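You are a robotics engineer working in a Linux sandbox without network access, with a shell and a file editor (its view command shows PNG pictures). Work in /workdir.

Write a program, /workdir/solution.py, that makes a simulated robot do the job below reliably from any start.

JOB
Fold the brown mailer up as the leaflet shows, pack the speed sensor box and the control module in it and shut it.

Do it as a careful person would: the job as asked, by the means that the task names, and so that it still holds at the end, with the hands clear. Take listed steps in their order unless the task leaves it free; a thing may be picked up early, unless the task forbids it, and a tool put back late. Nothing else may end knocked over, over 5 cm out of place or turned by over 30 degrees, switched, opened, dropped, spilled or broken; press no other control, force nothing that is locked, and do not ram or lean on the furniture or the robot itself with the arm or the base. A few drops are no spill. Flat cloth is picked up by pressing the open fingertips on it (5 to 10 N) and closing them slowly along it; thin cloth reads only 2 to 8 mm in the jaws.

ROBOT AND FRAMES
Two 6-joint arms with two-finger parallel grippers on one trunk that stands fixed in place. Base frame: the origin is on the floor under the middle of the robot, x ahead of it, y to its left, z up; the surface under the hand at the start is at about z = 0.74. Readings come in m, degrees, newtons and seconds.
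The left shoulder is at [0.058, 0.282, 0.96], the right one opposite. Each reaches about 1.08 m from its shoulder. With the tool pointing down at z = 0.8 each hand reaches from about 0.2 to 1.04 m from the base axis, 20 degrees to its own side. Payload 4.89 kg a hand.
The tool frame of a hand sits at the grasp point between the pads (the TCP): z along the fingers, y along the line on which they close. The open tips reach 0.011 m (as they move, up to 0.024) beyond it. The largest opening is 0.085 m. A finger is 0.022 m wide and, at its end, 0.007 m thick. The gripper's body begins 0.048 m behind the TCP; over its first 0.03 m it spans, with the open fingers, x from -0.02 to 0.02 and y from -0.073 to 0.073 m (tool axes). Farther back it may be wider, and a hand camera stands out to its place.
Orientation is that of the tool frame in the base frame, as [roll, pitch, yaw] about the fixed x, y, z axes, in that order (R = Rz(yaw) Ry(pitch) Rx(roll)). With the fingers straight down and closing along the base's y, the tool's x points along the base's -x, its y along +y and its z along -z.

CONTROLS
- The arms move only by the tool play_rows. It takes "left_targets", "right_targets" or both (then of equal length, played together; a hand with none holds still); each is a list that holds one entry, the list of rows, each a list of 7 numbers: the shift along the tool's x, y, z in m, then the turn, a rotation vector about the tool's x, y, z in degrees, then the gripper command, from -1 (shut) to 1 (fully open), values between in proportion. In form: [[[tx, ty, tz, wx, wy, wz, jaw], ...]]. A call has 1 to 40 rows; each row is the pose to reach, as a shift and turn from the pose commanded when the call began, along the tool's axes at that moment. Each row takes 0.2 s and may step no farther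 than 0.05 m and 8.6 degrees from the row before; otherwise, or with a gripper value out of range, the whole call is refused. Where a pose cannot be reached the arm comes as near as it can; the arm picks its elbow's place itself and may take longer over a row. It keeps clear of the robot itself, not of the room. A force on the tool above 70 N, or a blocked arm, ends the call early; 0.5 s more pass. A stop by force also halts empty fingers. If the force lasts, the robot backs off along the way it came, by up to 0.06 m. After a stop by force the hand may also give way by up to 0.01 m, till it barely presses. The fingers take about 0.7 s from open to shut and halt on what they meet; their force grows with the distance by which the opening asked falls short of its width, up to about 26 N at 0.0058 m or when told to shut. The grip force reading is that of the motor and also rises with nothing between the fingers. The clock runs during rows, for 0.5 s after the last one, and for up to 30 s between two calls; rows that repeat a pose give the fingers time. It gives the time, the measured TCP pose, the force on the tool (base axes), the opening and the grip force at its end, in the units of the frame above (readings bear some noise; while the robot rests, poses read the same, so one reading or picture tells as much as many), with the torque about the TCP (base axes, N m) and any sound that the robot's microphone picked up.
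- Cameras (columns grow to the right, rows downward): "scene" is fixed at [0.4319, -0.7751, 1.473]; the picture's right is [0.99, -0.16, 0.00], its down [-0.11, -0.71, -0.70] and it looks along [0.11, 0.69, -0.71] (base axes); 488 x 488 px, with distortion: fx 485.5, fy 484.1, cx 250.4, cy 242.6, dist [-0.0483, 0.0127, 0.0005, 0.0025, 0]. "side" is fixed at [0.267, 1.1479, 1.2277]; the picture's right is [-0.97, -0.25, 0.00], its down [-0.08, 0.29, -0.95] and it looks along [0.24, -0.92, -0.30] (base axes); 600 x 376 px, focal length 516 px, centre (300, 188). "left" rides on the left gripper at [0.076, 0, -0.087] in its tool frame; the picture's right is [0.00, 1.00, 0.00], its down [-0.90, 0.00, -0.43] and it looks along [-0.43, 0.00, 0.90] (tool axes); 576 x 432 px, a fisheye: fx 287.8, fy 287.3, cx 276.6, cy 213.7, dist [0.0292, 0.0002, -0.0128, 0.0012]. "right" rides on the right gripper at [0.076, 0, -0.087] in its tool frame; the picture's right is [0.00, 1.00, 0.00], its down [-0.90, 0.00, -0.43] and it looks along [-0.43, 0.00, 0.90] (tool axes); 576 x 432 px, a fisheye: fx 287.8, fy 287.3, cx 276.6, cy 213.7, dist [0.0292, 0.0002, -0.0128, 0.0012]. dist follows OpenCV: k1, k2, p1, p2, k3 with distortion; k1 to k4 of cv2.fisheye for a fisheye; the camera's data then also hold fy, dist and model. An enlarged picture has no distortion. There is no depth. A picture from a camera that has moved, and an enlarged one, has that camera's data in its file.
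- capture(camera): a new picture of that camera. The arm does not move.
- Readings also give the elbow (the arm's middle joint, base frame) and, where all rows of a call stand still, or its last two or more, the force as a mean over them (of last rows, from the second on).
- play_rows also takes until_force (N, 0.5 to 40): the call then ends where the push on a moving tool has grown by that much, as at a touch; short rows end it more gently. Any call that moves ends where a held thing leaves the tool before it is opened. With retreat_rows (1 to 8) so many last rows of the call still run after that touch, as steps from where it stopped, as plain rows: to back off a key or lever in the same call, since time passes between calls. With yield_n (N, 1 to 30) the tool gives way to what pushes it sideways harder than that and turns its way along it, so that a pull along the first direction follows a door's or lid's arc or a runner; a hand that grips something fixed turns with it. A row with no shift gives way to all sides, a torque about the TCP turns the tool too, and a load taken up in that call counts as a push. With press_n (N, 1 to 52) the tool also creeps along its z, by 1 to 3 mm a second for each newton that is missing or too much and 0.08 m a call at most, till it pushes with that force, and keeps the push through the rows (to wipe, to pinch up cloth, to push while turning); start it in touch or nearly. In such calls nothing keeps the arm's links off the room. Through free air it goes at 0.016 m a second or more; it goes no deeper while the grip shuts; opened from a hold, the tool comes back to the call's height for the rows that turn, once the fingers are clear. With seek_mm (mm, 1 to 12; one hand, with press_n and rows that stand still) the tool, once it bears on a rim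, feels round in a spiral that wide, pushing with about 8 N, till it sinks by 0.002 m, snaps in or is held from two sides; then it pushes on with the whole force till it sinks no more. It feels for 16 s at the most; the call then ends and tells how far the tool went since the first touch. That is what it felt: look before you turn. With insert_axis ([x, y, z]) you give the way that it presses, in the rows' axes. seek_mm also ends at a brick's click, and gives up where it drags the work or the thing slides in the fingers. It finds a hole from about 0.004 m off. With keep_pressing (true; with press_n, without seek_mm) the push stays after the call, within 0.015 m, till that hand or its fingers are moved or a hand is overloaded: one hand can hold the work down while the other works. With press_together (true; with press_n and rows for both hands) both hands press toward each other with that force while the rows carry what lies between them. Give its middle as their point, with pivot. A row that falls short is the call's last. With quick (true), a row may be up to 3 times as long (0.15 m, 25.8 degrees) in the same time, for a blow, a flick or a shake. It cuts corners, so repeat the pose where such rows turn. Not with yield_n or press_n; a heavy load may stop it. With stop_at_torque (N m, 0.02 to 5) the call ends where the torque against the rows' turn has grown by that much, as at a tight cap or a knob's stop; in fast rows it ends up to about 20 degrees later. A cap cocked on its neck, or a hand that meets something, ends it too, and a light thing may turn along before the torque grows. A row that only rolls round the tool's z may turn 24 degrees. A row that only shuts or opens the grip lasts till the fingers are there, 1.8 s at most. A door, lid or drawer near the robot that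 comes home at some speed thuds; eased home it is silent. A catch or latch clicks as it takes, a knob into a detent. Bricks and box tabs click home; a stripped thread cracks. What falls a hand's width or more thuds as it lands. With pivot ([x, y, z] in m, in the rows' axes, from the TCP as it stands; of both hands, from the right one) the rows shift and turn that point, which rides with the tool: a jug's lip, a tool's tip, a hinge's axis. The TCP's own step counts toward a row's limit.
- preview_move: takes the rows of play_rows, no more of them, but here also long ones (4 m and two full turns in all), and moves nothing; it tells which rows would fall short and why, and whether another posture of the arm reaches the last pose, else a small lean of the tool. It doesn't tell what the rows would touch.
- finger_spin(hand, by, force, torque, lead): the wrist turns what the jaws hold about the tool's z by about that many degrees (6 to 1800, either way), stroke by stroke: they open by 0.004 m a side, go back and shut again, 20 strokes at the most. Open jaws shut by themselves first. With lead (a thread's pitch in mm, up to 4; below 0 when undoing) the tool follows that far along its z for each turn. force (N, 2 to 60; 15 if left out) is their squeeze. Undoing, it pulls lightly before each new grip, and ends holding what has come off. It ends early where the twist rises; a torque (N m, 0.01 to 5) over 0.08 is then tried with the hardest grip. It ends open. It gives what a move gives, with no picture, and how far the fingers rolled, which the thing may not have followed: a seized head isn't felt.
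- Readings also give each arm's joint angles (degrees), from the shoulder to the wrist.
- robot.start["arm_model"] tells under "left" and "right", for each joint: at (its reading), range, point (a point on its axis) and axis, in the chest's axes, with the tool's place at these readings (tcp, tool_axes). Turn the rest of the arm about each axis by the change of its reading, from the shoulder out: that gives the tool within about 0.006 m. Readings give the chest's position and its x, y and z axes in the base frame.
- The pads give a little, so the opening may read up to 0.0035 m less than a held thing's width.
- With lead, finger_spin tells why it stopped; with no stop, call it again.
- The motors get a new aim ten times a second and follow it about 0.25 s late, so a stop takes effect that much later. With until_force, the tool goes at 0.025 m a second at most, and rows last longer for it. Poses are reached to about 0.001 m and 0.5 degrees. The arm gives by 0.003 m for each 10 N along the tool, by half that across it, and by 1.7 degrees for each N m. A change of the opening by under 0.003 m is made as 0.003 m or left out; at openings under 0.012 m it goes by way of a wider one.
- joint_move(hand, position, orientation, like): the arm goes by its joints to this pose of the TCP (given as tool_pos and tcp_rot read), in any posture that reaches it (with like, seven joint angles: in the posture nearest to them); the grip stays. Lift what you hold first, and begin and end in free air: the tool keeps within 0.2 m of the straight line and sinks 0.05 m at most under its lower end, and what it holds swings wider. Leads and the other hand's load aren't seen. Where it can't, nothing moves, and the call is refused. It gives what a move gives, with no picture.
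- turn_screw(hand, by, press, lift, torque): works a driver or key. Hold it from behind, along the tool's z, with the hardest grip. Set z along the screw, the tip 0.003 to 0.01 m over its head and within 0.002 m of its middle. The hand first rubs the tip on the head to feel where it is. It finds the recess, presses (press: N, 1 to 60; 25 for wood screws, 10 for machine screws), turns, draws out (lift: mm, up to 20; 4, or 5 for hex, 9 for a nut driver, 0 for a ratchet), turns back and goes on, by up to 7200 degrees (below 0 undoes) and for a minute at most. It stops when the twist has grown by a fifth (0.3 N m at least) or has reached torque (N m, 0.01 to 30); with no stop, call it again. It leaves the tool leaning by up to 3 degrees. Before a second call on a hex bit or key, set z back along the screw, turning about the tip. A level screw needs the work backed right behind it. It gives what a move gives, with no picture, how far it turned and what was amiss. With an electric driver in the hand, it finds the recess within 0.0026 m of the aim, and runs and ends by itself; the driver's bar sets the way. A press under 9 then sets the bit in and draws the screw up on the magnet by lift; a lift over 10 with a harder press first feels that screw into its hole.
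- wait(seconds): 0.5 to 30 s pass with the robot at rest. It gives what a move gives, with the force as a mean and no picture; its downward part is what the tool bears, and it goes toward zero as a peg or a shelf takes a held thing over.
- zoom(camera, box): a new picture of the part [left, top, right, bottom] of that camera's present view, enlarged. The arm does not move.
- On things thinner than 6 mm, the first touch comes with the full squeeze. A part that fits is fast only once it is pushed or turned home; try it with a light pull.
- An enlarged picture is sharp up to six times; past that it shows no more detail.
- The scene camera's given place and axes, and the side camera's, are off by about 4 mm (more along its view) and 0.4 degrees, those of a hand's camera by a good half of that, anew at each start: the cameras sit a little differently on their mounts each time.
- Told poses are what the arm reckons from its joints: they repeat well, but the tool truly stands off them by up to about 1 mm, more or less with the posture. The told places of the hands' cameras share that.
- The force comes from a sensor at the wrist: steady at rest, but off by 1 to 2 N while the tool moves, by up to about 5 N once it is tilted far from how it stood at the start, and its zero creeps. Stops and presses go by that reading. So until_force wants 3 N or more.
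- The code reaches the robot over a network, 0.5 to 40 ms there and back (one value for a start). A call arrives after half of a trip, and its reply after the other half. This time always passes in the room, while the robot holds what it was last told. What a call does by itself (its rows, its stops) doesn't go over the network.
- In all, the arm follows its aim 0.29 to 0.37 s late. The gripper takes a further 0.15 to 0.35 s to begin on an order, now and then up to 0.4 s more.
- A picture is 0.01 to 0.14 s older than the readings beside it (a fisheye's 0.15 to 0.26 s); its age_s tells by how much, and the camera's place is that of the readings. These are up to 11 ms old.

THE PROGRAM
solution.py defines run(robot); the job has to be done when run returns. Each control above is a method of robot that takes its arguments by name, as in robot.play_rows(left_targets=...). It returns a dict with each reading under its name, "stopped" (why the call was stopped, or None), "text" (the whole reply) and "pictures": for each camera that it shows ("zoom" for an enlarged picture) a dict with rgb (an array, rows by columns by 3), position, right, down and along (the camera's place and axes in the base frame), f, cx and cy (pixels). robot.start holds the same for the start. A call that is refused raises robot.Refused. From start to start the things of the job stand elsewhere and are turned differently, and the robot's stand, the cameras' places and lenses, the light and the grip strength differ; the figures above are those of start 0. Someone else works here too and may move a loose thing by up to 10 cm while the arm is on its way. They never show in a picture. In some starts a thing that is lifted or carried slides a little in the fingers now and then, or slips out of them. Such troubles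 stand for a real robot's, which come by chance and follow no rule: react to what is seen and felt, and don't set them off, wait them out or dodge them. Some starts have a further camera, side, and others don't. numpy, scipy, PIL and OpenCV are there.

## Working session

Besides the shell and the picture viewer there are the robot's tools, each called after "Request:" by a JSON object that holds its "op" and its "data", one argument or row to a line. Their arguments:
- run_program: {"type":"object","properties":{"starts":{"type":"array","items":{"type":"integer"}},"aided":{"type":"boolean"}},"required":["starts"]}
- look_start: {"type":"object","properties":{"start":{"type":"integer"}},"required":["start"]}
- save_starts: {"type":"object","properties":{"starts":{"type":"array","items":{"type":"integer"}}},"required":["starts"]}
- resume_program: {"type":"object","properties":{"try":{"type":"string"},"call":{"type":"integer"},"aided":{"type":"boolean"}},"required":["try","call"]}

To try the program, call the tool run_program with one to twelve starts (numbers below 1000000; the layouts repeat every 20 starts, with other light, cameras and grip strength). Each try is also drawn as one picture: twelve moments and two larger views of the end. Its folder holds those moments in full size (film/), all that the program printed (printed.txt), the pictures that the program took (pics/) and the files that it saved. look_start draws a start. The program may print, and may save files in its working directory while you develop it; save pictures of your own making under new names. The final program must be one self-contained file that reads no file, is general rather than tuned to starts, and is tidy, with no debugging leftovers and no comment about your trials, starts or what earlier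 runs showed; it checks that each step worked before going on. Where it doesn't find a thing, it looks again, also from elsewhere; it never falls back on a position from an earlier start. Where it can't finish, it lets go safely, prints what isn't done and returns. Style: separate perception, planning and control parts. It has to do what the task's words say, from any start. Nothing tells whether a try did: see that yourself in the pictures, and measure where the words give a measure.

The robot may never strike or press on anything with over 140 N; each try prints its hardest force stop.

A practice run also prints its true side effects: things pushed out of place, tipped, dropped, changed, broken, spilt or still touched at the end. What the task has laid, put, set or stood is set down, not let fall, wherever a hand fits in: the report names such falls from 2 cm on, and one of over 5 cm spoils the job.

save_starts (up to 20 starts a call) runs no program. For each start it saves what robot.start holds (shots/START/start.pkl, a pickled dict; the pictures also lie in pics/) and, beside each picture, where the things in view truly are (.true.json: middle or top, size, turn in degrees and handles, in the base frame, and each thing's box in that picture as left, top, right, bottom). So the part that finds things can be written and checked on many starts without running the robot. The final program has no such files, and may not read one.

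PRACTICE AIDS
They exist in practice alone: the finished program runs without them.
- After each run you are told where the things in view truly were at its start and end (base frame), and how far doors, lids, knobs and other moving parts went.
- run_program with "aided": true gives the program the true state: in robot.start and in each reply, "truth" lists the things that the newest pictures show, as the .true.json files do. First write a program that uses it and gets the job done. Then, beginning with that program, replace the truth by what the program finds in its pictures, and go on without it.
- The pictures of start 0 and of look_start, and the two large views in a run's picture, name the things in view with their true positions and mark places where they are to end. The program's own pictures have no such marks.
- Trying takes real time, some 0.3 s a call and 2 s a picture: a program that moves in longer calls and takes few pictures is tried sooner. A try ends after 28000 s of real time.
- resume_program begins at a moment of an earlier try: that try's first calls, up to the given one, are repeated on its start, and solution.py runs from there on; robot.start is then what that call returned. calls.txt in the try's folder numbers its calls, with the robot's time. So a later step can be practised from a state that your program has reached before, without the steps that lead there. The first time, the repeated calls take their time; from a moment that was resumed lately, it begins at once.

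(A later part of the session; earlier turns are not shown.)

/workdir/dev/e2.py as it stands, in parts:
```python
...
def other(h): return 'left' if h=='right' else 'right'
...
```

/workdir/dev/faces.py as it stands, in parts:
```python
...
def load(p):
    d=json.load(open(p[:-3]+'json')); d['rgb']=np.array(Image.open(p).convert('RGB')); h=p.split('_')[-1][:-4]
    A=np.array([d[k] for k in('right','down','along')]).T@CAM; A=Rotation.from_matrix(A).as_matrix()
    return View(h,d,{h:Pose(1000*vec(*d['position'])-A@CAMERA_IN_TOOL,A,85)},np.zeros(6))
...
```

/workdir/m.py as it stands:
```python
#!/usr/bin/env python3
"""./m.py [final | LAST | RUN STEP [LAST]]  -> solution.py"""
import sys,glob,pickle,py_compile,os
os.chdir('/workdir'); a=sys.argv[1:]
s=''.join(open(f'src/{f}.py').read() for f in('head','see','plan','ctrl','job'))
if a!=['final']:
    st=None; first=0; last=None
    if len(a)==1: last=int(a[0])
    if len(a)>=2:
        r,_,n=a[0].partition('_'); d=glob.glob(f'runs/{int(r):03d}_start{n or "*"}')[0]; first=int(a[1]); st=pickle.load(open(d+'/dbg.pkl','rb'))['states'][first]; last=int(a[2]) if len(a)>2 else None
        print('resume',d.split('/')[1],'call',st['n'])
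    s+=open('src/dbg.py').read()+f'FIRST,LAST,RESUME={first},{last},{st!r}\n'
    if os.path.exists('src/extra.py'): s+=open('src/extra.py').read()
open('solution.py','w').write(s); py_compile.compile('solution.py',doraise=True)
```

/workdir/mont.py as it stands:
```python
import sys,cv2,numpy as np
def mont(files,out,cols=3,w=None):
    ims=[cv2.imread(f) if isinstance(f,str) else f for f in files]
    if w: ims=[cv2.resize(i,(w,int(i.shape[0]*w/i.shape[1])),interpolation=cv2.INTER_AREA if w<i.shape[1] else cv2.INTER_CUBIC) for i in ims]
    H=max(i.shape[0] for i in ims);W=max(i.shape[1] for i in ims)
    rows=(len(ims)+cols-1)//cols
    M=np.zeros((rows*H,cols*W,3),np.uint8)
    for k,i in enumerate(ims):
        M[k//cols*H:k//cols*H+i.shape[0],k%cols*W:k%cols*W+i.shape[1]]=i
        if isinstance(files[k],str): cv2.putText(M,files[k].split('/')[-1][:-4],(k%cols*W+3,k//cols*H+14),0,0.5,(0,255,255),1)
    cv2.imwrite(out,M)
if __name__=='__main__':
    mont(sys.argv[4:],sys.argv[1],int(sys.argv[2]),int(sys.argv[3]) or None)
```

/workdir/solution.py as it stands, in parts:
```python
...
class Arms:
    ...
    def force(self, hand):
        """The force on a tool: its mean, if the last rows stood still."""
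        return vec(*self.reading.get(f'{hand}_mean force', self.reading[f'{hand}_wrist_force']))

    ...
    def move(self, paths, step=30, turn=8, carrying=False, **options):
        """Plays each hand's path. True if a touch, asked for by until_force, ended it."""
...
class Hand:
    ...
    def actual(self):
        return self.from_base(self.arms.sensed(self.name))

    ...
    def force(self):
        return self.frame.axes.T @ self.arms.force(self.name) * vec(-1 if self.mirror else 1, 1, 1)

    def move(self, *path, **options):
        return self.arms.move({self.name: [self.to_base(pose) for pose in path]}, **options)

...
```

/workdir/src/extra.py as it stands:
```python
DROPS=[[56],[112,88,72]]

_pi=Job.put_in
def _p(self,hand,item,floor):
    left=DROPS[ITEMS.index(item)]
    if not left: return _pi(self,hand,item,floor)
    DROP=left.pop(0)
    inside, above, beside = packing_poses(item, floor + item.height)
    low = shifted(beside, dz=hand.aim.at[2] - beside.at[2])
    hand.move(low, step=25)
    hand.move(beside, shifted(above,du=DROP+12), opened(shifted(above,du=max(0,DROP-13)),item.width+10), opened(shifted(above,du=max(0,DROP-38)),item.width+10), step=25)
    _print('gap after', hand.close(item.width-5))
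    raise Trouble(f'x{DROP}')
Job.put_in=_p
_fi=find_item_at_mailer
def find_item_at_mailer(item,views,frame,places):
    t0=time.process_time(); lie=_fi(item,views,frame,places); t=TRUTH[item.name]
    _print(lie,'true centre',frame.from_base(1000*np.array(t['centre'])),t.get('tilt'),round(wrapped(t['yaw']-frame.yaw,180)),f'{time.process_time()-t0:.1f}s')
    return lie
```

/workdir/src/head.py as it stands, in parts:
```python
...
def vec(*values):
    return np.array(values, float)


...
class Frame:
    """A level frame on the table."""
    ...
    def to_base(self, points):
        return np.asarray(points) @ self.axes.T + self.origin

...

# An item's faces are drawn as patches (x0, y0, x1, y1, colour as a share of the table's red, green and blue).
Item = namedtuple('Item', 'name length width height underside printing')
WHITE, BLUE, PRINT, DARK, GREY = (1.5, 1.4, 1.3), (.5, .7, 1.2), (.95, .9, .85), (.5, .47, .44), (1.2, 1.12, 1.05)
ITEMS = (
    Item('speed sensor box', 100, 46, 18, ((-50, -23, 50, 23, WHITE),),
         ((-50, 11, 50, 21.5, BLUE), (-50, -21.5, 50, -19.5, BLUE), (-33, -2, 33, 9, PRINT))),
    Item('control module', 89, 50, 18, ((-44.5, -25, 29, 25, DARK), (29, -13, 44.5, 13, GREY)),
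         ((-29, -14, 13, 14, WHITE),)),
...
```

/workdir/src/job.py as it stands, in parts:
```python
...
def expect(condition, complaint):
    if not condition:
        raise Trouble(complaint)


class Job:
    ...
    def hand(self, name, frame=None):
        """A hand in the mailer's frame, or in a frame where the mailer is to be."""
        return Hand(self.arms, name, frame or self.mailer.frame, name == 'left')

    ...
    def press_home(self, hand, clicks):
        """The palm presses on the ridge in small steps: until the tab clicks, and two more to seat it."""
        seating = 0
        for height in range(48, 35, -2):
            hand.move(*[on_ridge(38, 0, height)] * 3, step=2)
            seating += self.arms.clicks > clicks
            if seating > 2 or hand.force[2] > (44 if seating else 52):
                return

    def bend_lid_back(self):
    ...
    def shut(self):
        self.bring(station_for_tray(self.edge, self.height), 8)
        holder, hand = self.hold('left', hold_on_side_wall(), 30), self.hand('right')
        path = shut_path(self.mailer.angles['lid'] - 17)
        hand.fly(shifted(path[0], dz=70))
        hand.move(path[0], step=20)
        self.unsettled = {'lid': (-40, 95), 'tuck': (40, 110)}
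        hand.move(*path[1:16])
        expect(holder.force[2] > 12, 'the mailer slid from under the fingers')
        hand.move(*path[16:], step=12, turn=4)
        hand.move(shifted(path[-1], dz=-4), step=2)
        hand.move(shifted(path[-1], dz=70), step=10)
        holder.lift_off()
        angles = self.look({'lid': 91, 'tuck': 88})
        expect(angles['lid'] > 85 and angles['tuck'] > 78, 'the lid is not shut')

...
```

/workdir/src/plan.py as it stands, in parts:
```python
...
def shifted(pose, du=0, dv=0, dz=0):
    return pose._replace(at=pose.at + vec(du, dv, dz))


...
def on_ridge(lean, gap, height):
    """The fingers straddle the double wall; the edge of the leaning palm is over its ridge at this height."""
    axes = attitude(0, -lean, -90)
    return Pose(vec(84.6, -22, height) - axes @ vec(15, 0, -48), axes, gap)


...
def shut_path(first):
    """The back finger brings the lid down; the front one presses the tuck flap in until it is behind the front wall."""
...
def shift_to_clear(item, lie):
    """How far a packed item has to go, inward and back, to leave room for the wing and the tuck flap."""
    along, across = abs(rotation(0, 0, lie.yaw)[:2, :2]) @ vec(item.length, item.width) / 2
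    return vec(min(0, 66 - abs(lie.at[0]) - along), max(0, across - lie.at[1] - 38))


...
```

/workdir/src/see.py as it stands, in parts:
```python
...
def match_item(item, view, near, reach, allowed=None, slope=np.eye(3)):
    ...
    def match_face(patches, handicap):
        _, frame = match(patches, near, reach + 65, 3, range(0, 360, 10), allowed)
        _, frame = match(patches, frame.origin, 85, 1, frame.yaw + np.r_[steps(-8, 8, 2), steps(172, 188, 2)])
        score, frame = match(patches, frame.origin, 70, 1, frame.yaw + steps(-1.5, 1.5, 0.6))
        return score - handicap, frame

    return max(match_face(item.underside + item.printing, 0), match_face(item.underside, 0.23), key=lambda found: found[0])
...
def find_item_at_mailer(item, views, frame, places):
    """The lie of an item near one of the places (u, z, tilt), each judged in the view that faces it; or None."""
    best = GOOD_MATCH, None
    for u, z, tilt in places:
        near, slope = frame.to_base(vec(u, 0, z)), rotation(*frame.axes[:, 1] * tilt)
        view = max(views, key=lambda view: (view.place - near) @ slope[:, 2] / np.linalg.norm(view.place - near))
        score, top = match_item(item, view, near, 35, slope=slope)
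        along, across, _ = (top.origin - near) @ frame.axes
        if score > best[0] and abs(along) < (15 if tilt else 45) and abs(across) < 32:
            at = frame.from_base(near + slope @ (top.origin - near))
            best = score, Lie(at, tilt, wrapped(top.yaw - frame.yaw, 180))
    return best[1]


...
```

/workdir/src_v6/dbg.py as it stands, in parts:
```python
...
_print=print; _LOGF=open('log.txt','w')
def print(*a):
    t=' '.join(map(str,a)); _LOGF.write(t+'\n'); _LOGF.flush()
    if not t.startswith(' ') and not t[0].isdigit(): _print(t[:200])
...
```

View /workdir/runs/071_start37/film.png

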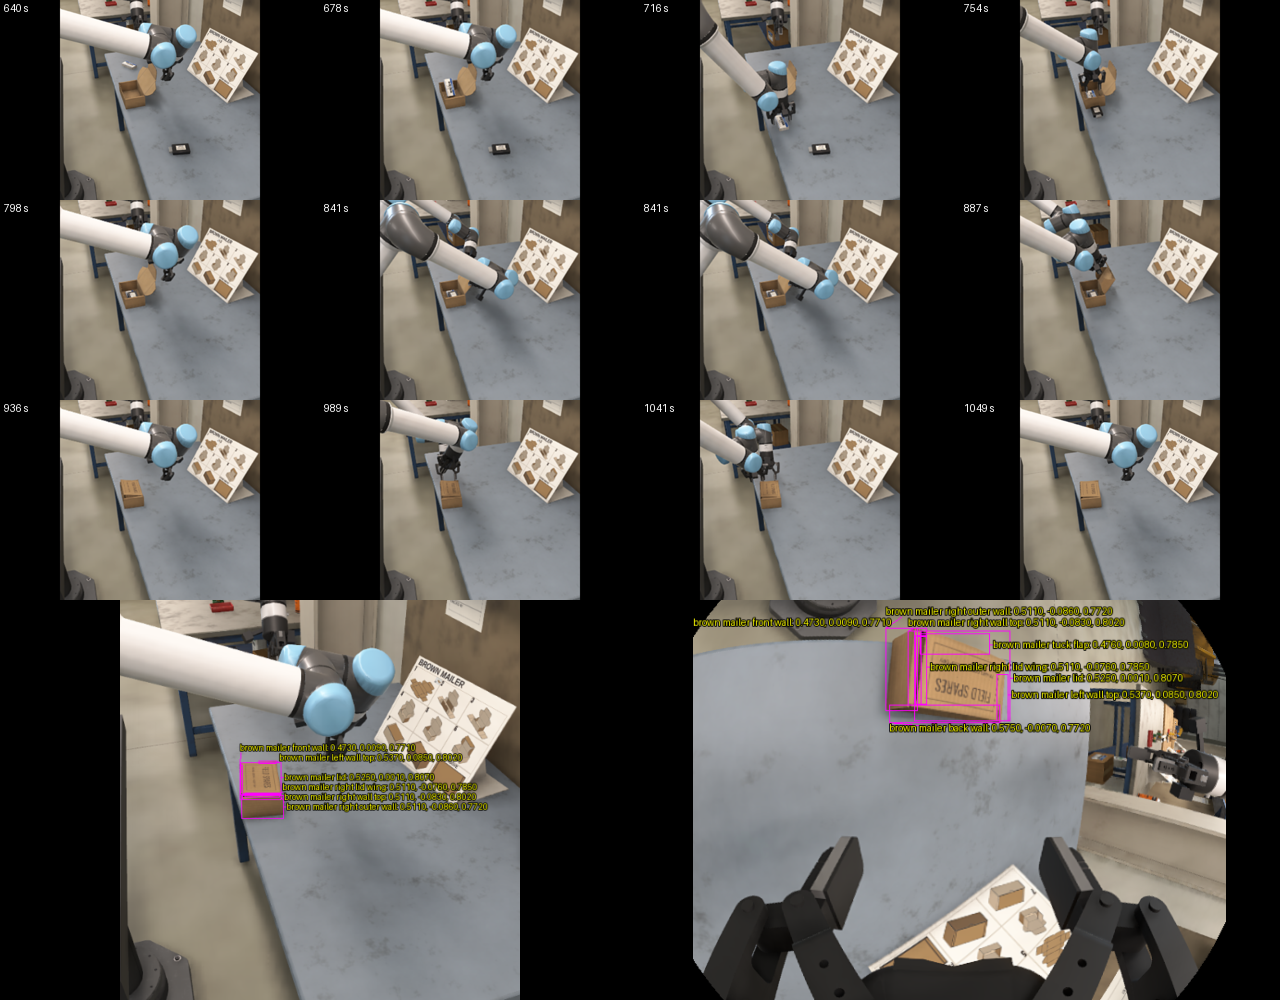

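```bash
cd /workdir && cat runs/071_start37/printed.txt; ls runs/071_start37/pics; cat src/dbg.py
```

```text
gap after 41.300000000000004
Trouble while trying to pack the speed sensor box: x56.
Lie(at=array([-45.2,  -4.1,  46. ]), tilt=54, yaw=np.float64(-1.1899380711475658)) true centre [-49.9  -2.7  44. ] 43 0 4.0s
Lie(at=array([-1., -4., 21.]), tilt=0, yaw=np.float64(0.11938704886424034)) true centre [-2.2 -3.7 12. ] 0 0 0.2s
gap after 45.199999999999996
Trouble while trying to pack the control module: x112.
Lie(at=array([142. ,  -4.9,  18. ]), tilt=0, yaw=np.float64(0.7876606379793003)) true centre [139.4  -4.7   9. ] 0 0 4.0s
gap after 45.199999999999996
Trouble while trying to pack the control module: x88.
Lie(at=array([15., -0., 39.]), tilt=0, yaw=np.float64(2.042135550836747)) true centre [29.5  1.4 30. ] 0 1 4.2s
Lie(at=array([15., -0., 39.]), tilt=0, yaw=np.float64(2.042135550836747)) true centre [29.5  1.4 30. ] 0 1 0.2s
Trouble while trying to shut the lid: the lid is not shut.
Trouble while trying to shut the lid: the lid is not shut.
Trouble while trying to shut the lid: the lid is not shut.
The mailer is folded, packed and shut.
358_right.json
358_right.png
360_left.json
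360_left.png
372_left.json
372_left.png
373_right.json
373_right.png
375_left.json
375_left.png
387_right.json
387_right.png
390_left.json
390_left.png
391_right.json
391_right.png
393_right.json
393_right.png
400_left.json
400_left.png
406_right.json
406_right.png
408_left.json
408_left.png
409_right.json
409_right.png
411_right.json
411_right.png
424_left.json
424_left.png
425_right.json
425_right.png
427_right.json
427_right.png
430_right.json
430_right.png
443_left.json
443_left.png
444_right.json
444_right.png
446_right.json
446_right.png
448_right.json
448_right.png
450_left.json
450_left.png
451_right.json
451_right.png
453_right.json
453_right.png
480_left.json
480_left.png
481_right.json
481_right.png
488_left.json
488_left.png
489_right.json
489_right.png
491_right.json
491_right.png
507_left.json
507_left.png
508_right.json
508_right.png
510_left.json
510_left.png
511_right.json
511_right.png
513_right.json
513_right.png
527_left.json
527_left.png
528_right.json
528_right.png
530_left.json
530_left.png
531_right.json
531_right.png
533_right.json
533_right.png
549_left.json
549_left.png
550_right.json
550_right.png
552_left.json
552_left.png
553_right.json
553_right.png
555_right.json
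555_right.png
570_left.json
570_left.png
571_right.json
571_right.png


# ---- dev only
import pickle, time
np.set_printoptions(precision=1,suppress=True,linewidth=200)
TRUTH={}; LOG=[]; NAMES={'tuck flap':'tuck','left wall top':'left top','right wall top':'right top','left lid wing':'left wing','right lid wing':'right wing'}
_print=print; _LOGF=open('log.txt','w')
def print(*a):
    t=' '.join(map(str,a)); _LOGF.write(t+'\n'); _LOGF.flush()
    if not t.startswith(' ') and not t[0].isdigit(): _print(t[:200])
def short(n): return n.replace('left ','L').replace('right ','R').replace('front ear','fe').replace('back ear','be')
class Spy:
    def __init__(s,robot): s.r=robot; s.start=robot.start; s.Refused=robot.Refused; s.n=0; s.t=0; s.maxf=0; s.trail=[]
    def __getattr__(s,k):
        def call(**a):
            r=getattr(s.r,k)(**a); s.n+=1
            for t in r.get('truth') or []:
                n=t['name'].replace('brown mailer ',''); n=NAMES.get(n,n); TRUTH[n[:-5] if n.endswith(' wall') else n]=dict(t,n=s.n)
            if k=='play_rows':
                extra=[l for l in r['text'].split('\n') if not l.startswith(('t: ','left','right','chest','stops so far'))]
                if extra: print(f'   [{s.n}] NOTE',' '.join(extra)[:160])
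                s.t=r['t']; s.maxf=max(s.maxf,*(np.linalg.norm(r[h+'_wrist_force']) for h in HANDS))
                s.trail.append((s.n,r['t'],{h:(r[h+'_tool_pos'],r[h+'_tcp_rot'],r[h+'_gripper_width'],r.get(h+'_mean force',r[h+'_wrist_force'])) for h in HANDS}))
            return r
        return call
def true_frame(n0):
    P=[];Q=[]
    for k,q in(('brown mailer',(0,0)),('left outer',(-88,0)),('right outer',(88,0)),('back',(0,51.5)),('front',(0,-51.5))):
        if k in TRUTH and TRUTH[k]['n']>n0: P.append(TRUTH[k].get('pivot',TRUTH[k]['centre'])[:2]); Q.append(q)
    if len(P)<2: return None
    P=1000*np.array(P)@[1,1j]; Q=np.array(Q)@[1,1j]; r=((P-P.mean())*np.conj(Q-Q.mean())).sum(); r/=abs(r); o=P.mean()-r*Q.mean()
    return Frame([o.real,o.imag,740],np.degrees(np.angle(r)))
class DJob(Job):
    def report(s,tag,names=(),mis=True):
        spy=s.arms.robot; f=s.mailer.frame; t=true_frame(spy.n-2); o=f'  [{spy.n}] {tag} at {s.station.from_base(f.origin)[:2]} {wrapped(f.yaw-s.station.yaw):.1f} '+(f'mis {misfit(s.mailer,s.views):.3f}' if mis else '')
        if t: o+=f' err {t.from_base(f.origin)[:2]} {wrapped(f.yaw-t.yaw):.1f}'
        for n in PANELS:
            tr=TRUTH.get(n,{}); fresh=tr.get('n',-9)>spy.n-2; a=s.mailer.angles.get(n,0)
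            if n in names or (fresh and abs(tr.get('now',a)-a)>(8 if n[-3:] in('top','ner','ear','ing') else 5)): o+=f" {short(n)}={a:.0f}"+(f"/{tr['now']:.0f}" if fresh else '')+('' if n in names else '!')
        print(o)
    def look(s,expected=None):
        names=list(s.unsettled); pre=dict(mailer=(s.mailer.frame.origin,s.mailer.frame.yaw,dict(s.mailer.angles)),expected=expected,unsettled=dict(s.unsettled),mounts={h:m.copy() for h,m in s.arms.mounts.items()})
        try: return super().look(expected)
        finally:
            s.report('look',names); LOG.append(dict(pre,n=s.arms.robot.n,truth=dict(TRUTH),poses={h:tuple(s.arms.sensed(h)) for h in HANDS}))
    def confirm(s,hand):
        v=s.arms.view(OTHER[hand.name]); m=misfit(s.mailer,[v])
        if m>s.doubt+.012: print(f'  [{s.arms.robot.n}] confirm {m:.3f}')
        expect(m<s.doubt+0.04,'the mailer has been moved')
    def pinch_front(s,name,station):
        h=super().pinch_front(name,station); s.report('pinch',['back'],False); return h
    def survey(s):
        super().survey(); s.report(f'edge {s.edge}')
    def calibrate(s):
        super().calibrate(); s.views=[s.arms.view(h) for h in HANDS]; s.report('cal '+' '.join(str(m*[1,1,1,10,10,10]) for m in s.arms.mounts.values()))
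    def agenda(s):
        return super().agenda()[FIRST:LAST]
    def attempt(s,what,how,*a):
        spy=s.arms.robot; spy.maxf=0; k=[x[0] for x in Job.agenda(s)].index(what)
        st=dict(station=s.station and (s.station.origin.tolist(),float(s.station.yaw)),doubt=float(s.doubt),k=k,n=spy.n,edge=s.edge,height=s.height,mailer=s.mailer and (s.mailer.frame.origin.tolist(),float(s.mailer.frame.yaw),{a:float(b) for a,b in s.mailer.angles.items()}),
                places={i.name:p and (p.origin.tolist(),float(p.yaw)) for i,p in s.places.items()},packed=[i.name for i in s.packed],mounts={h:m.tolist() for h,m in s.arms.mounts.items()},
                aims={h:(p.at.tolist(),p.axes.tolist(),float(p.gap)) for h,p in s.arms.aims.items()})
        STATES[k]=st
        try: return super().attempt(what,how,*a)
        finally:
            print(f'{k} {what[:22]} t={spy.t:.0f} F={spy.maxf:.0f}'); pickle.dump(dict(states=STATES,log=LOG,trail=spy.trail),open('dbg.pkl','wb'))
STATES={}
def run(robot):
    spy=Spy(robot); j=DJob(spy); st=RESUME
    if st:
        spy.n=st['n']; j.edge=st['edge']; j.height=st['height']; j.station=Frame(*st['station']) if 'station' in st else station_at_edge(j.edge,j.height); j.doubt=st.get('doubt',.005); j.mailer=Mailer(Frame(*st['mailer'][:2]),st['mailer'][2])
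        by={i.name:i for i in ITEMS}; j.places={by[n]:p and Frame(*p) for n,p in st['places'].items()}; j.packed=[by[n] for n in st['packed']]
        for h in HANDS: j.arms.mounts[h][:]=st['mounts'][h]; j.arms.aims[h]=Pose(np.array(st['aims'][h][0]),np.array(st['aims'][h][1]),st['aims'][h][2])
    j.run()
```

```bash
cd /workdir && tail -30 runs/071_start37/log.txt; python3 mont.py v/a.png 2 640 runs/071_start37/pics/446_right.png runs/071_start37/pics/448_right.png runs/071_start37/pics/570_left.png runs/071_start37/pics/571_right.png
```

```text
   [337] NOTE stopped in row 3 (right hand): the force on the tool changed by as much as was asked; the commanded pose now lies on the row's line, as far along as the tool go
  [344] look at [1.2 0.7] 0.3 mis 0.000 err [1.8 0.3] -0.1
  [361] look at [1.1 0.9] 0.3 mis 0.000 err [1.7 0.5] -0.0
14 pack the speed sensor  t=735 F=3
Trouble while trying to pack the control module: x112.
  [376] look at [-0.4  0.5] 0.1 mis 0.000 err [1.9 0.4] 0.1
Trouble while trying to pack the control module: x88.
  [394] look at [-0.5  0.5] 0.1 mis 0.001 err [1.9 0.5] 0.1
  [401] look at [-0.7  0.4] 0.1 mis 0.002 err [1.6 0.3] 0.2
15 pack the control modul t=813 F=3
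  [430] look at [-4.6  5.9] -0.2 mis 0.002 err [1.7 0.6] 0.1 lid=-35/-36 tuck=55/57 Lwing=108/104 Rwing=109/104
16 fold the wings and the t=882 F=6
  [437] look at [-4.8  6.1] -0.1 mis 0.002 err [1.4 0.7] 0.1 lid=-34/-36 Lwing=100/93 Rwing=97/90
17 set the wings square t=896 F=3
   [450] NOTE stopped in row 4 (left hand): the held thing left the tool; the commanded pose is now the measured one
  [455] look at [-1.4 -0.5] -3.9 mis 0.000 err [ 1.8 -0.4] -0.0 lid=78/77 tuck=88/100 Rtop=90/81! Rinner=90/99! Rwing=97/88!
Trouble while trying to shut the lid: the lid is not shut.
  [458] look at [-1.4 -0.5] -3.9 mis 0.000 err [ 1.8 -0.4] -0.0 tuck=88/100! Rtop=90/81! Rinner=90/99! Rwing=97/88!
   [470] NOTE stopped in row 4 (left hand): the held thing left the tool; the commanded pose is now the measured one
  [475] look at [ 0.4 -6.1] -7.4 mis 0.000 err [ 2.  -0.1] 0.0 lid=81/80 tuck=88/98 Rtop=90/80! Rinner=90/100! Rwing=97/88!
Trouble while trying to shut the lid: the lid is not shut.
  [478] look at [ 0.4 -6.2] -7.4 mis 0.000 err [ 2.  -0.1] -0.0 tuck=88/98! Rtop=90/80! Rinner=90/100! Rwing=97/88!
   [491] NOTE stopped in row 4 (left hand): the held thing left the tool; the commanded pose is now the measured one
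  [496] look at [ 0.4 -6.6] -7.4 mis 0.000 err [ 1.9 -0.5] 0.1 lid=83/82 tuck=88/97 Rtop=90/79! Rinner=90/101! Rwing=97/88!
Trouble while trying to shut the lid: the lid is not shut.
  [499] look at [ 0.3 -6.3] -7.5 mis 0.000 err [ 1.8 -0.3] -0.0 tuck=88/97! Rtop=90/79! Rinner=90/101! Rwing=97/88!
   [511] NOTE stopped in row 4 (left hand): the held thing left the tool; the commanded pose is now the measured one
  [516] look at [ 0.6 -8.9] -8.9 mis 0.000 err [ 1.8 -0.8] -0.1 lid=90/83 tuck=88/96 Rtop=90/78! Rinner=90/102! Rwing=97/88!
18 shut the lid t=1049 F=38
The mailer is folded, packed and shut.
```

View /workdir/v/a.png

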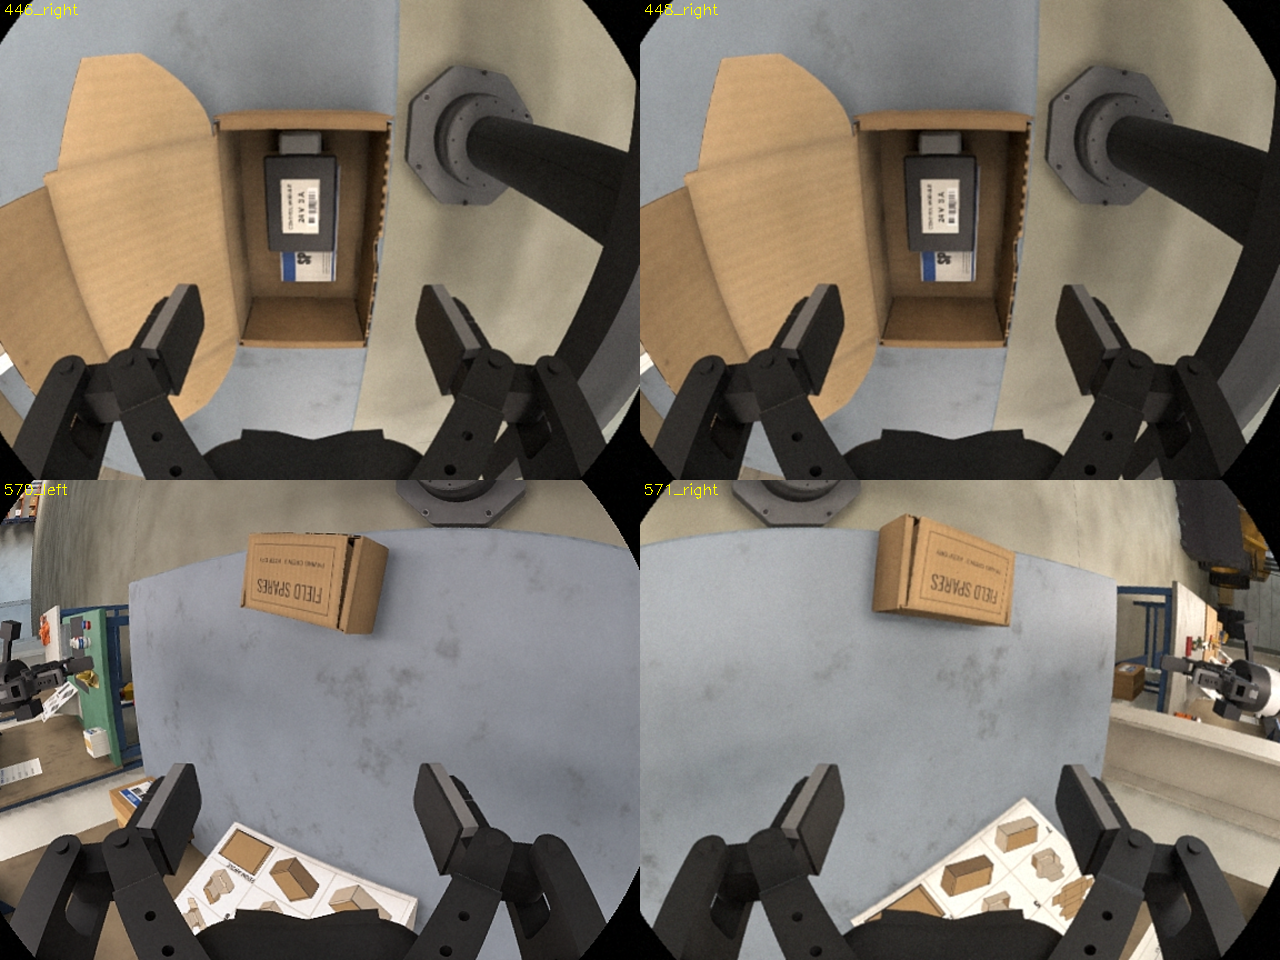

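```bash
cd /workdir && cat dev/trail.py; python3 - <<'E'
import pickle,glob,numpy as np
for d in sorted(glob.glob('runs/059_*'))+sorted(glob.glob('runs/063_*'))+['runs/071_start37']:
    try: D=pickle.load(open(d+'/dbg.pkl','rb'))
    except Exception as e: print(d,e); continue
    if 18 not in D['states']: continue
    n0=D['states'][18]['n']; tr=[t for t in D['trail'] if t[0]>n0]
    print(d,' '.join(f"{t[2]['right'][0][2]*1000-740:.1f}/{t[2]['right'][3][2]:.0f}" for t in tr if t[2]['right'][0][2]<0.84 ))
E
```

```text
import pickle,sys,glob,numpy as np
np.set_printoptions(precision=1,suppress=True,linewidth=200)
d=pickle.load(open(f'/workdir/runs/{int(sys.argv[1]):03d}_start{sys.argv[2]}/dbg.pkl','rb')); a,b=int(sys.argv[3]),int(sys.argv[4]); hs=sys.argv[5:] or ['left','right']
for n,t,H in d['trail']:
    if a<=n<=b: print(n,round(t,1),*[f"| {h[0]} {np.array(H[h][0])*1000-[0,0,740]} w={H[h][2]*1000:.1f} F={np.array(H[h][3])}" for h in hs])
runs/059_start30 80.4/2 78.6/9
runs/059_start31 79.7/3 78.7/10
runs/059_start32 80.3/2 78.9/9
runs/059_start33 79.5/3 78.9/9
runs/059_start34 79.7/3 78.6/10
runs/059_start35 80.4/2 78.9/8
runs/059_start36 80.6/2 78.6/8
runs/059_start37 79.2/2 78.1/10
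runs/059_start38 79.4/2 78.7/8
runs/059_start39 79.9/3 79.1/9
runs/071_start37 94.2/30 92.4/36 91.9/25 90.5/31 89.2/21 88.5/28 89.2/19 88.1/28
```

```bash
cd /workdir && python3 - <<'E'
import pickle,glob,re,numpy as np
for d in sorted(glob.glob('runs/05[5-9]_*'))+sorted(glob.glob('runs/06[0-3]_*')):
    try: D=pickle.load(open(d+'/dbg.pkl','rb')); L=open(d+'/log.txt').read()
    except Exception as e: continue
    clicks={int(x) for x in re.findall(r'\[(\d+)\] NOTE.*click',L)}
    for k,h in((11,'left'),(12,'right')):
        if k not in D['states'] or k+1 not in D['states']: continue
        n0,n1=D['states'][k]['n'],D['states'][k+1]['n']; tr=[t for t in D['trail'] if n0<t[0]<=n1]
        out=[f"{t[2][h][3][2]:.0f}"+('*' if t[0] in clicks else '') for t in tr if (t[2][h][2]<0.012 and t[2][h][2]>0.002 and t[2][h][0][2]<0.82) or t[0] in clicks]
        print(d[5:],h[0],' '.join(out))
E
```

```text
055_start20 l 23 29* 45 40 44 53 1
055_start20 r 24 33* 37 40 47 -1
055_start21 l 25 28 39 42* 41 47 -1
055_start21 r 21 36 32* 43 49 -1
055_start22 l 22 30 38* 29 38 47 -2
055_start22 r 20 37 40 41 44* 54 -3
055_start23 l 6 50* 12
055_start23 r 23 36* 44 35 46 -1
055_start24 l 24 36 45* 44 52 0
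055_start24 r 12 31 32* 29 38 39 48 -3
055_start25 l 21 29 29* 28 30 53 14
055_start25 r 24 37* 42 27 46 -0
055_start26 l 1 29 26 40 34* 50 -1
055_start26 r 13 38 23* 32 37 43 62 -1
055_start27 l 15 33 36* 34 46 -2
055_start27 r 20 35 38 41* 46 -1
055_start28 l 3* 18 26 38 43 52 0
055_start28 r 16 33 36* 35 44 51 -2
055_start29 l 24 31 37 48 49 55* -1
055_start29 r 22 38 35* 33 40 4 4 4 4
059_start30 l 24 36* 36 38 -3
059_start30 r 25 27* 36 37 1
059_start31 l 25 38 39 44* 0
059_start31 r 26 35 38* 42 -2
059_start32 l 17 37* 43 1
059_start32 r 18 34 35* 39 49 1
059_start33 l 17 36 37 36* 51 1
059_start33 r 18 39 34 48 44 54* -1
059_start34 l 16 33* 29 52 -1
059_start34 r 12 34* 34 37 -4
059_start35 l 35 40 38 50* -2
059_start35 r 16 33 34 47 50* -1
059_start36 l 7 45* 11
059_start36 r 22 38* 38 51 0
059_start37 l 16 23 52 47* 1
059_start37 r 19 17 32 34 44 44 50 51* -1
059_start38 l 16 29* 38 44 -1
059_start38 r 19 19 19* 24 21 32
059_start39 l 14 32 36 38 41* 48 -3
059_start39 r 17 37 31* 26 52 -2
063_start45 l 22 35* 38 41 1
063_start49 l 21 32* 36 39 -2
```

```bash
cd /workdir && python3 - <<'E'
import re
def sub(f,a,b):
    s=open(f).read(); assert s.count(a)==1,(f,a,s.count(a)); open(f,'w').write(s.replace(a,b))
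sub('src/head.py',"""# An item's faces are drawn as patches (x0, y0, x1, y1, colour as a share of the table's red, green and blue).
Item = namedtuple('Item', 'name length width height underside printing')""",
"""# An item's faces are drawn as patches (x0, y0, x1, y1, colour as a share of the table's red, green and blue).
# Its place is the middle of its body, at x = middle: that is the same point if its ends are mistaken for each other.
Item = namedtuple('Item', 'name length width height middle underside printing')""")
sub('src/head.py',"100, 46, 18, ((","100, 46, 18, 0, ((")
sub('src/head.py',"89, 50, 18, ((","89, 50, 18, -8, ((")
sub('src/see.py',"        return score - handicap, frame\n","        return score - handicap, Frame(frame.to_base(vec(item.middle, 0, 0)), frame.yaw)\n")
sub('src/see.py',"abs(along) < (15 if tilt else 45)","abs(along) < (15 if tilt else 45) + abs(item.middle)")
sub('src/plan.py',"@ vec(item.length, item.width) / 2","@ vec(item.length / 2 + abs(item.middle), item.width / 2)")
sub('src/job.py',"""        hand.move(shifted(path[-1], dz=-4), step=2)
""","""        hand.move(shifted(path[-1], dz=-4), step=2)
        down = hand.actual.at[2] < path[-1].at[2] + 4
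""")
sub('src/job.py',"expect(angles['lid'] > 85 and","expect(down and angles['lid'] > 85 and")
sub('src/job.py',"""        seating = 0
        for height in range(48, 35, -2):
            hand.move(*[on_ridge(38, 0, height)] * 3, step=2)
            seating += self.arms.clicks > clicks
            if seating > 2 or hand.force[2] > (44 if seating else 52):
                return
""","""        seating, height = 0, 50
        while height > 32 and seating < 3 and hand.force[2] < (44 if seating else 61):
            height -= 2 if hand.force[2] < 46 else 1
            hand.move(*[on_ridge(38, 0, height)] * 3, step=2)
            seating += self.arms.clicks > clicks
""")
E
./m.py 59_37 14; python3 -c "
import solution as s
print(s.shut_path(-50)[-1].at)
"; sed -i 's/^DROPS=.*/DROPS=[[],[88]]/' src/extra.py; ./m.py 59_37 14
```

```text
resume 059_start37 call 312
[ 17.1 -60.1  79.3]
resume 059_start37 call 312
```

Request:
{"op": "resume_program", "data": {
  "try": "059_start37",
  "call": 312,
  "aided": true
}}

```text
start 37: the program ran to its end; ended at 862 s after 107 calls; force stops 0; side effects: none; picture: runs/072_start37/film.png
truly, at the start (base frame, m): brown mailer middle [0.665, 0.009, 0.741], turned 59.0 degrees; speed sensor box middle [0.668, 0.227, 0.749], turned -56.0 degrees; brown mailer inside top [0.662, 0.011, 0.743], turned 59.0 degrees; control module middle [0.639, -0.448, 0.749], turned 168.0 degrees; brown mailer right lid wing middle [0.579, 0.178, 0.741], turned to 0.0 degrees (shut 90.0, open 0.0); brown mailer lid middle [0.527, 0.093, 0.741], turned to -0.0 degrees (shut 90.0, open 0.0); brown mailer right back ear middle [0.653, 0.143, 0.741], turned to 0.0 degrees (shut 90.0, open 0.0); brown mailer back wall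 middle [0.595, 0.052, 0.741], turned to -0.0 degrees (shut 90.0, open 0.0); brown mailer tuck flap middle [0.462, 0.133, 0.741], turned to -0.0 degrees (shut 90.0, open 0.0); brown mailer right outer wall middle [0.727, 0.11, 0.741], turned to -0.0 degrees (shut 90.0, open 0.0); brown mailer right wall top middle [0.744, 0.139, 0.741], turned to -0.0 degrees (shut 90.0, open 0.0); brown mailer left lid wing middle [0.476, 0.009, 0.741], turned to 0.0 degrees (shut 90.0, open 0.0); brown mailer right inner wall middle [0.761, 0.167, 0.741], turned to -0.0 degrees (shut 90.0, open 0.0); brown mailer left back ear middle [0.541, -0.041, 0.741], turned to 0.0 degrees (shut 90.0, open 0.0); brown mailer right front ear middle [0.789, 0.059, 0.741], turned to -0.0 degrees (shut 90.0, open 0.0); brown mailer front wall middle [0.735, -0.033, 0.741], turned to 0.0 degrees (shut 90.0, open 0.0)
truly, at the end (base frame, m): brown mailer middle [0.536, -0.001, 0.741], turned -89.0 degrees; speed sensor box middle [0.532, -0.002, 0.752], turned -88.0 degrees; control module middle [0.533, -0.007, 0.77], turned -88.0 degrees; brown mailer right wall top middle [0.539, -0.086, 0.802], turned to 82.4 degrees (shut 90.0, open 0.0); brown mailer left wall top middle [0.534, 0.085, 0.802], turned to 86.4 degrees (shut 90.0, open 0.0); brown mailer right outer wall middle [0.539, -0.089, 0.772], turned to 89.6 degrees (shut 90.0, open 0.0); brown mailer right lid wing middle [0.539, -0.077, 0.777], turned to 91.2 degrees (shut 90.0, open 0.0); brown mailer left outer wall middle [0.534, 0.088, 0.772], turned to 89.5 degrees (shut 90.0, open 0.0); brown mailer right inner wall middle [0.538, -0.082, 0.773], turned to 96.9 degrees (shut 90.0, open 0.0); brown mailer left lid wing middle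 [0.536, 0.075, 0.777], turned to 93.4 degrees (shut 90.0, open 0.0); brown mailer left inner wall middle [0.534, 0.081, 0.773], turned to 92.9 degrees (shut 90.0, open 0.0); brown mailer lid middle [0.537, -0.001, 0.799], turned to 91.4 degrees (shut 90.0, open 0.0); brown mailer back wall middle [0.587, 0.001, 0.772], turned to 91.2 degrees (shut 90.0, open 0.0); brown mailer tuck flap middle [0.488, -0.002, 0.77], turned to 88.1 degrees (shut 90.0, open 0.0); brown mailer front wall middle [0.484, -0.002, 0.771], turned to 89.2 degrees (shut 90.0, open 0.0)
truly, parts that move: brown mailer right lid wing turns from 90 (shut) to 0 (open) degrees: 0 at the start, 0 to 172 on the way, 91.2 at the end; brown mailer lid turns from 90 (shut) to 0 (open) degrees: -0 at the start, -43 to 91.4 on the way, 91.4 at the end; brown mailer right back ear turns from 90 (shut) to 0 (open) degrees: 0 at the start, 0 to 89.5 on the way, 89.5 at the end; brown mailer back wall turns from 90 (shut) to 0 (open) degrees: -0 at the start, -0 to 91.3 on the way, 91.2 at the end; brown mailer tuck flap turns from 90 (shut) to 0 (open) degrees: -0 at the start, -0 to 110.5 on the way, 88.1 at the end; brown mailer right outer wall turns from 90 (shut) to 0 (open) degrees: -0 at the start, -0 to 89.6 on the way, 89.6 at the end; brown mailer right wall top turns from 90 (shut) to 0 (open) degrees: -0 at the start, -0 to 82.4 on the way, 82.4 at the end; brown mailer left lid wing turns from 90 (shut) to 0 (open) degrees: 0 at the start, 0 to 172 on the way, 93.4 at the end
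Lie(at=array([ 1., -5., 21.]), tilt=0, yaw=np.float64(0.9921462964595236)) true centre [ 0.1 -4.9 12. ] 0 1 0.3s
gap after 44.900000000000006
Trouble while trying to pack the control module: x88.
Lie(at=array([209. ,   1.9,  18. ]), tilt=0, yaw=np.float64(-4.221632826782226)) true centre [215.    1.6   9. ] 0 -4 6.1s
Lie(at=array([-0. , -5.1, 39. ]), tilt=0, yaw=np.float64(-1.3327439378933832)) true centre [ 4.9 -3.8 30. ] 0 1 0.3s
The mailer is folded, packed and shut.
```

```bash
cd /workdir && sed -i 's/^DROPS=.*/DROPS=[[],[66]]/' src/extra.py; ./m.py 59_37 14
```

```text
resume 059_start37 call 312
```

Request:
{"op": "resume_program", "data": {
  "try": "059_start37",
  "call": 312,
  "aided": true
}}

```text
start 37: the program ran to its end; ended at 894 s after 122 calls; force stops 0; side effects: none; picture: runs/073_start37/film.png
truly, at the start (base frame, m): brown mailer middle [0.665, 0.009, 0.741], turned 59.0 degrees; speed sensor box middle [0.668, 0.227, 0.749], turned -56.0 degrees; brown mailer inside top [0.662, 0.011, 0.743], turned 59.0 degrees; control module middle [0.639, -0.448, 0.749], turned 168.0 degrees; brown mailer right lid wing middle [0.579, 0.178, 0.741], turned to 0.0 degrees (shut 90.0, open 0.0); brown mailer lid middle [0.527, 0.093, 0.741], turned to -0.0 degrees (shut 90.0, open 0.0); brown mailer right back ear middle [0.653, 0.143, 0.741], turned to 0.0 degrees (shut 90.0, open 0.0); brown mailer back wall middle [0.595, 0.052, 0.741], turned to -0.0 degrees (shut 90.0, open 0.0); brown mailer tuck flap middle [0.462, 0.133, 0.741], turned to -0.0 degrees (shut 90.0, open 0.0); brown mailer right outer wall middle [0.727, 0.11, 0.741], turned to -0.0 degrees (shut 90.0, open 0.0); brown mailer right wall top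 middle [0.744, 0.139, 0.741], turned to -0.0 degrees (shut 90.0, open 0.0); brown mailer left lid wing middle [0.476, 0.009, 0.741], turned to 0.0 degrees (shut 90.0, open 0.0); brown mailer right inner wall middle [0.761, 0.167, 0.741], turned to -0.0 degrees (shut 90.0, open 0.0); brown mailer left back ear middle [0.541, -0.041, 0.741], turned to 0.0 degrees (shut 90.0, open 0.0); brown mailer right front ear middle [0.789, 0.059, 0.741], turned to -0.0 degrees (shut 90.0, open 0.0); brown mailer front wall middle [0.735, -0.033, 0.741], turned to 0.0 degrees (shut 90.0, open 0.0)
truly, at the end (base frame, m): brown mailer middle [0.534, 0.009, 0.741], turned -96.0 degrees; speed sensor box middle [0.53, 0.007, 0.752], turned -96.0 degrees; control module middle [0.527, 0.0, 0.77], turned -96.0 degrees; brown mailer left wall top middle [0.544, 0.093, 0.802], turned to 86.4 degrees (shut 90.0, open 0.0); brown mailer right wall top middle [0.525, -0.076, 0.802], turned to 82.2 degrees (shut 90.0, open 0.0); brown mailer left outer wall middle [0.544, 0.097, 0.772], turned to 89.5 degrees (shut 90.0, open 0.0); brown mailer left lid wing middle [0.544, 0.084, 0.777], turned to 93.2 degrees (shut 90.0, open 0.0); brown mailer left inner wall middle [0.543, 0.09, 0.773], turned to 92.9 degrees (shut 90.0, open 0.0); brown mailer right lid wing middle [0.527, -0.068, 0.777], turned to 90.2 degrees (shut 90.0, open 0.0); brown mailer right outer wall middle [0.525, -0.079, 0.772], turned to 89.6 degrees (shut 90.0, open 0.0); brown mailer right inner wall middle [0.526, -0.072, 0.773], turned to 97.0 degrees (shut 90.0, open 0.0); brown mailer lid middle [0.535, 0.009, 0.799], turned to 91.4 degrees (shut 90.0, open 0.0); brown mailer back wall middle [0.585, 0.003,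 0.772], turned to 91.2 degrees (shut 90.0, open 0.0); brown mailer tuck flap middle [0.486, 0.014, 0.77], turned to 88.2 degrees (shut 90.0, open 0.0); brown mailer front wall middle [0.483, 0.014, 0.771], turned to 89.2 degrees (shut 90.0, open 0.0)
truly, parts that move: brown mailer right lid wing turns from 90 (shut) to 0 (open) degrees: 0 at the start, 0 to 172 on the way, 90.2 at the end; brown mailer lid turns from 90 (shut) to 0 (open) degrees: -0 at the start, -45.1 to 91.4 on the way, 91.4 at the end; brown mailer right back ear turns from 90 (shut) to 0 (open) degrees: 0 at the start, 0 to 89.4 on the way, 89.4 at the end; brown mailer back wall turns from 90 (shut) to 0 (open) degrees: -0 at the start, -0 to 91.3 on the way, 91.2 at the end; brown mailer tuck flap turns from 90 (shut) to 0 (open) degrees: -0 at the start, -0 to 88.9 on the way, 88.2 at the end; brown mailer right outer wall turns from 90 (shut) to 0 (open) degrees: -0 at the start, -0 to 89.6 on the way, 89.6 at the end; brown mailer right wall top turns from 90 (shut) to 0 (open) degrees: -0 at the start, -0 to 82.4 on the way, 82.2 at the end; brown mailer left lid wing turns from 90 (shut) to 0 (open) degrees: 0 at the start, -0.1 to 172 on the way, 93.2 at the end
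Lie(at=array([ 1., -5., 21.]), tilt=0, yaw=np.float64(0.49214629645952357)) true centre [ 0.1 -4.9 12. ] 0 0 0.3s
gap after 45.199999999999996
Trouble while trying to pack the control module: x66.
Lie(at=array([26.8,  4. , 53.3]), tilt=-30, yaw=np.float64(0.44009027015832203)) true centre [37.   4.2 49. ] 26 1 6.2s
Lie(at=array([-0. , -5.9, 39. ]), tilt=0, yaw=np.float64(-1.362291103811188)) true centre [ 7.1 -5.6 30. ] 0 0 0.3s
The mailer is folded, packed and shut.
```

```bash
cd /workdir && cp src/extra.py dev/extra_slip_full.py; cat > src/extra.py <<'E'

_ph=Job.press_home; SKIP=[1]
def _p(self,hand,clicks):
    if SKIP and SKIP.pop(0): _print('skipped press'); return
    return _ph(self,hand,clicks)
Job.press_home=_p
E
./m.py 59_37 11 12
```

```text
resume 059_start37 call 244
```

Request:
{"op": "resume_program", "data": {
  "try": "059_start37",
  "call": 244,
  "aided": true
}}

```text
start 37: the program ran to its end; ended at 741 s after 118 calls; force stops 5, the hardest at 89 N; side effects: none; picture: runs/074_start37/film.png
truly, at the start (base frame, m): brown mailer middle [0.665, 0.009, 0.741], turned 59.0 degrees; speed sensor box middle [0.668, 0.227, 0.749], turned -56.0 degrees; brown mailer inside top [0.662, 0.011, 0.743], turned 59.0 degrees; control module middle [0.639, -0.448, 0.749], turned 168.0 degrees; brown mailer right lid wing middle [0.579, 0.178, 0.741], turned to 0.0 degrees (shut 90.0, open 0.0); brown mailer lid middle [0.527, 0.093, 0.741], turned to -0.0 degrees (shut 90.0, open 0.0); brown mailer right back ear middle [0.653, 0.143, 0.741], turned to 0.0 degrees (shut 90.0, open 0.0); brown mailer back wall middle [0.595, 0.052, 0.741], turned to -0.0 degrees (shut 90.0, open 0.0); brown mailer tuck flap middle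 [0.462, 0.133, 0.741], turned to -0.0 degrees (shut 90.0, open 0.0); brown mailer right outer wall middle [0.727, 0.11, 0.741], turned to -0.0 degrees (shut 90.0, open 0.0); brown mailer right wall top middle [0.744, 0.139, 0.741], turned to -0.0 degrees (shut 90.0, open 0.0); brown mailer left lid wing middle [0.476, 0.009, 0.741], turned to 0.0 degrees (shut 90.0, open 0.0); brown mailer right inner wall middle [0.761, 0.167, 0.741], turned to -0.0 degrees (shut 90.0, open 0.0); brown mailer left back ear middle [0.541, -0.041, 0.741], turned to 0.0 degrees (shut 90.0, open 0.0); brown mailer right front ear middle [0.789, 0.059, 0.741], turned to -0.0 degrees (shut 90.0, open 0.0); brown mailer front wall middle [0.735, -0.033, 0.741], turned to 0.0 degrees (shut 90.0, open 0.0)
truly, at the end (base frame, m): brown mailer middle [0.537, 0.018, 0.741], turned -88.0 degrees; speed sensor box middle [0.597, 0.384, 0.749], turned -57.0 degrees; brown mailer inside top [0.541, 0.018, 0.743], turned -88.0 degrees; control module middle [0.639, -0.448, 0.749], turned 168.0 degrees; brown mailer right front ear middle [0.51, -0.072, 0.771], turned to 80.5 degrees (shut 90.0, open 0.0); brown mailer left inner wall middle [0.534, 0.117, 0.805], turned to 74.4 degrees (shut 90.0, open 0.0); brown mailer left lid wing middle [0.592, 0.118, 0.851], turned to 0.1 degrees (shut 90.0, open 0.0); brown mailer tuck flap middle [0.584, 0.019, 0.924], turned to 32.2 degrees (shut 90.0, open 0.0); brown mailer right lid wing middle [0.598, -0.079, 0.851], turned to 0.1 degrees (shut 90.0, open 0.0); brown mailer front wall middle [0.485, 0.016, 0.771], turned to 87.4 degrees (shut 90.0, open 0.0); brown mailer lid middle [0.595, 0.02, 0.851], turned to 0.5 degrees (shut 90.0, open 0.0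); brown mailer left wall top middle [0.533, 0.144, 0.791], turned to 34.4 degrees (shut 90.0, open 0.0); brown mailer left front ear middle [0.504, 0.104, 0.771], turned to 84.1 degrees (shut 90.0, open 0.0); brown mailer right back ear middle [0.571, -0.07, 0.771], turned to 79.4 degrees (shut 90.0, open 0.0); brown mailer left outer wall middle [0.534, 0.125, 0.765], turned to 50.5 degrees (shut 90.0, open 0.0); brown mailer left back ear middle [0.565, 0.106, 0.771], turned to 83.4 degrees (shut 90.0, open 0.0)
truly, parts that move: brown mailer right lid wing turns from 90 (shut) to 0 (open) degrees: 0 at the start, 0 to 0.1 on the way, 0.1 at the end; brown mailer lid turns from 90 (shut) to 0 (open) degrees: -0 at the start, -6 to 11 on the way, 0.5 at the end; brown mailer right back ear turns from 90 (shut) to 0 (open) degrees: 0 at the start, -51.8 to 154.2 on the way, 79.4 at the end; brown mailer back wall turns from 90 (shut) to 0 (open) degrees: -0 at the start, -0 to 155.5 on the way, 86.6 at the end; brown mailer tuck flap turns from 90 (shut) to 0 (open) degrees: -0 at the start, -0 to 58 on the way, 32.2 at the end; brown mailer right outer wall turns from 90 (shut) to 0 (open) degrees: -0 at the start, -0 to 0.3 on the way, 0 at the end; brown mailer right wall top turns from 90 (shut) to 0 (open) degrees: -0 at the start, -0 to 10.1 on the way, 0 at the end; brown mailer left lid wing turns from 90 (shut) to 0 (open) degrees: 0 at the start, 0 to 0.1 on the way, 0.1 at the end
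skipped press
Trouble while trying to roll the left side wall and lock its tab: the side wall sprang open.
Trouble while trying to roll the left side wall and lock its tab: a move ended early (stopped in row 3 (left hand): the force on the tool passed its limit at 89 N (the readings are from after the stop
Trouble while trying to roll the left side wall and lock its tab: a move ended early (stopped in row 3 (left hand): the force on the tool passed its limit at 86 N (the readings are from after the stop
Trouble while trying to roll the left side wall and lock its tab: a move ended early (stopped in row 3 (left hand): the force on the tool passed its limit at 82 N (the readings are from after the stop
Trouble while trying to roll the left side wall and lock its tab: a move ended early (stopped in row 3 (left hand): the force on the tool passed its limit at 86 N (the readings are from after the stop
Trouble while trying to roll the left side wall and lock its tab: a move ended early (stopped in row 3 (left hand): the force on the tool passed its limit at 80 N (the readings are from after the stop
Not done: roll the left side wall and lock its tab.
```

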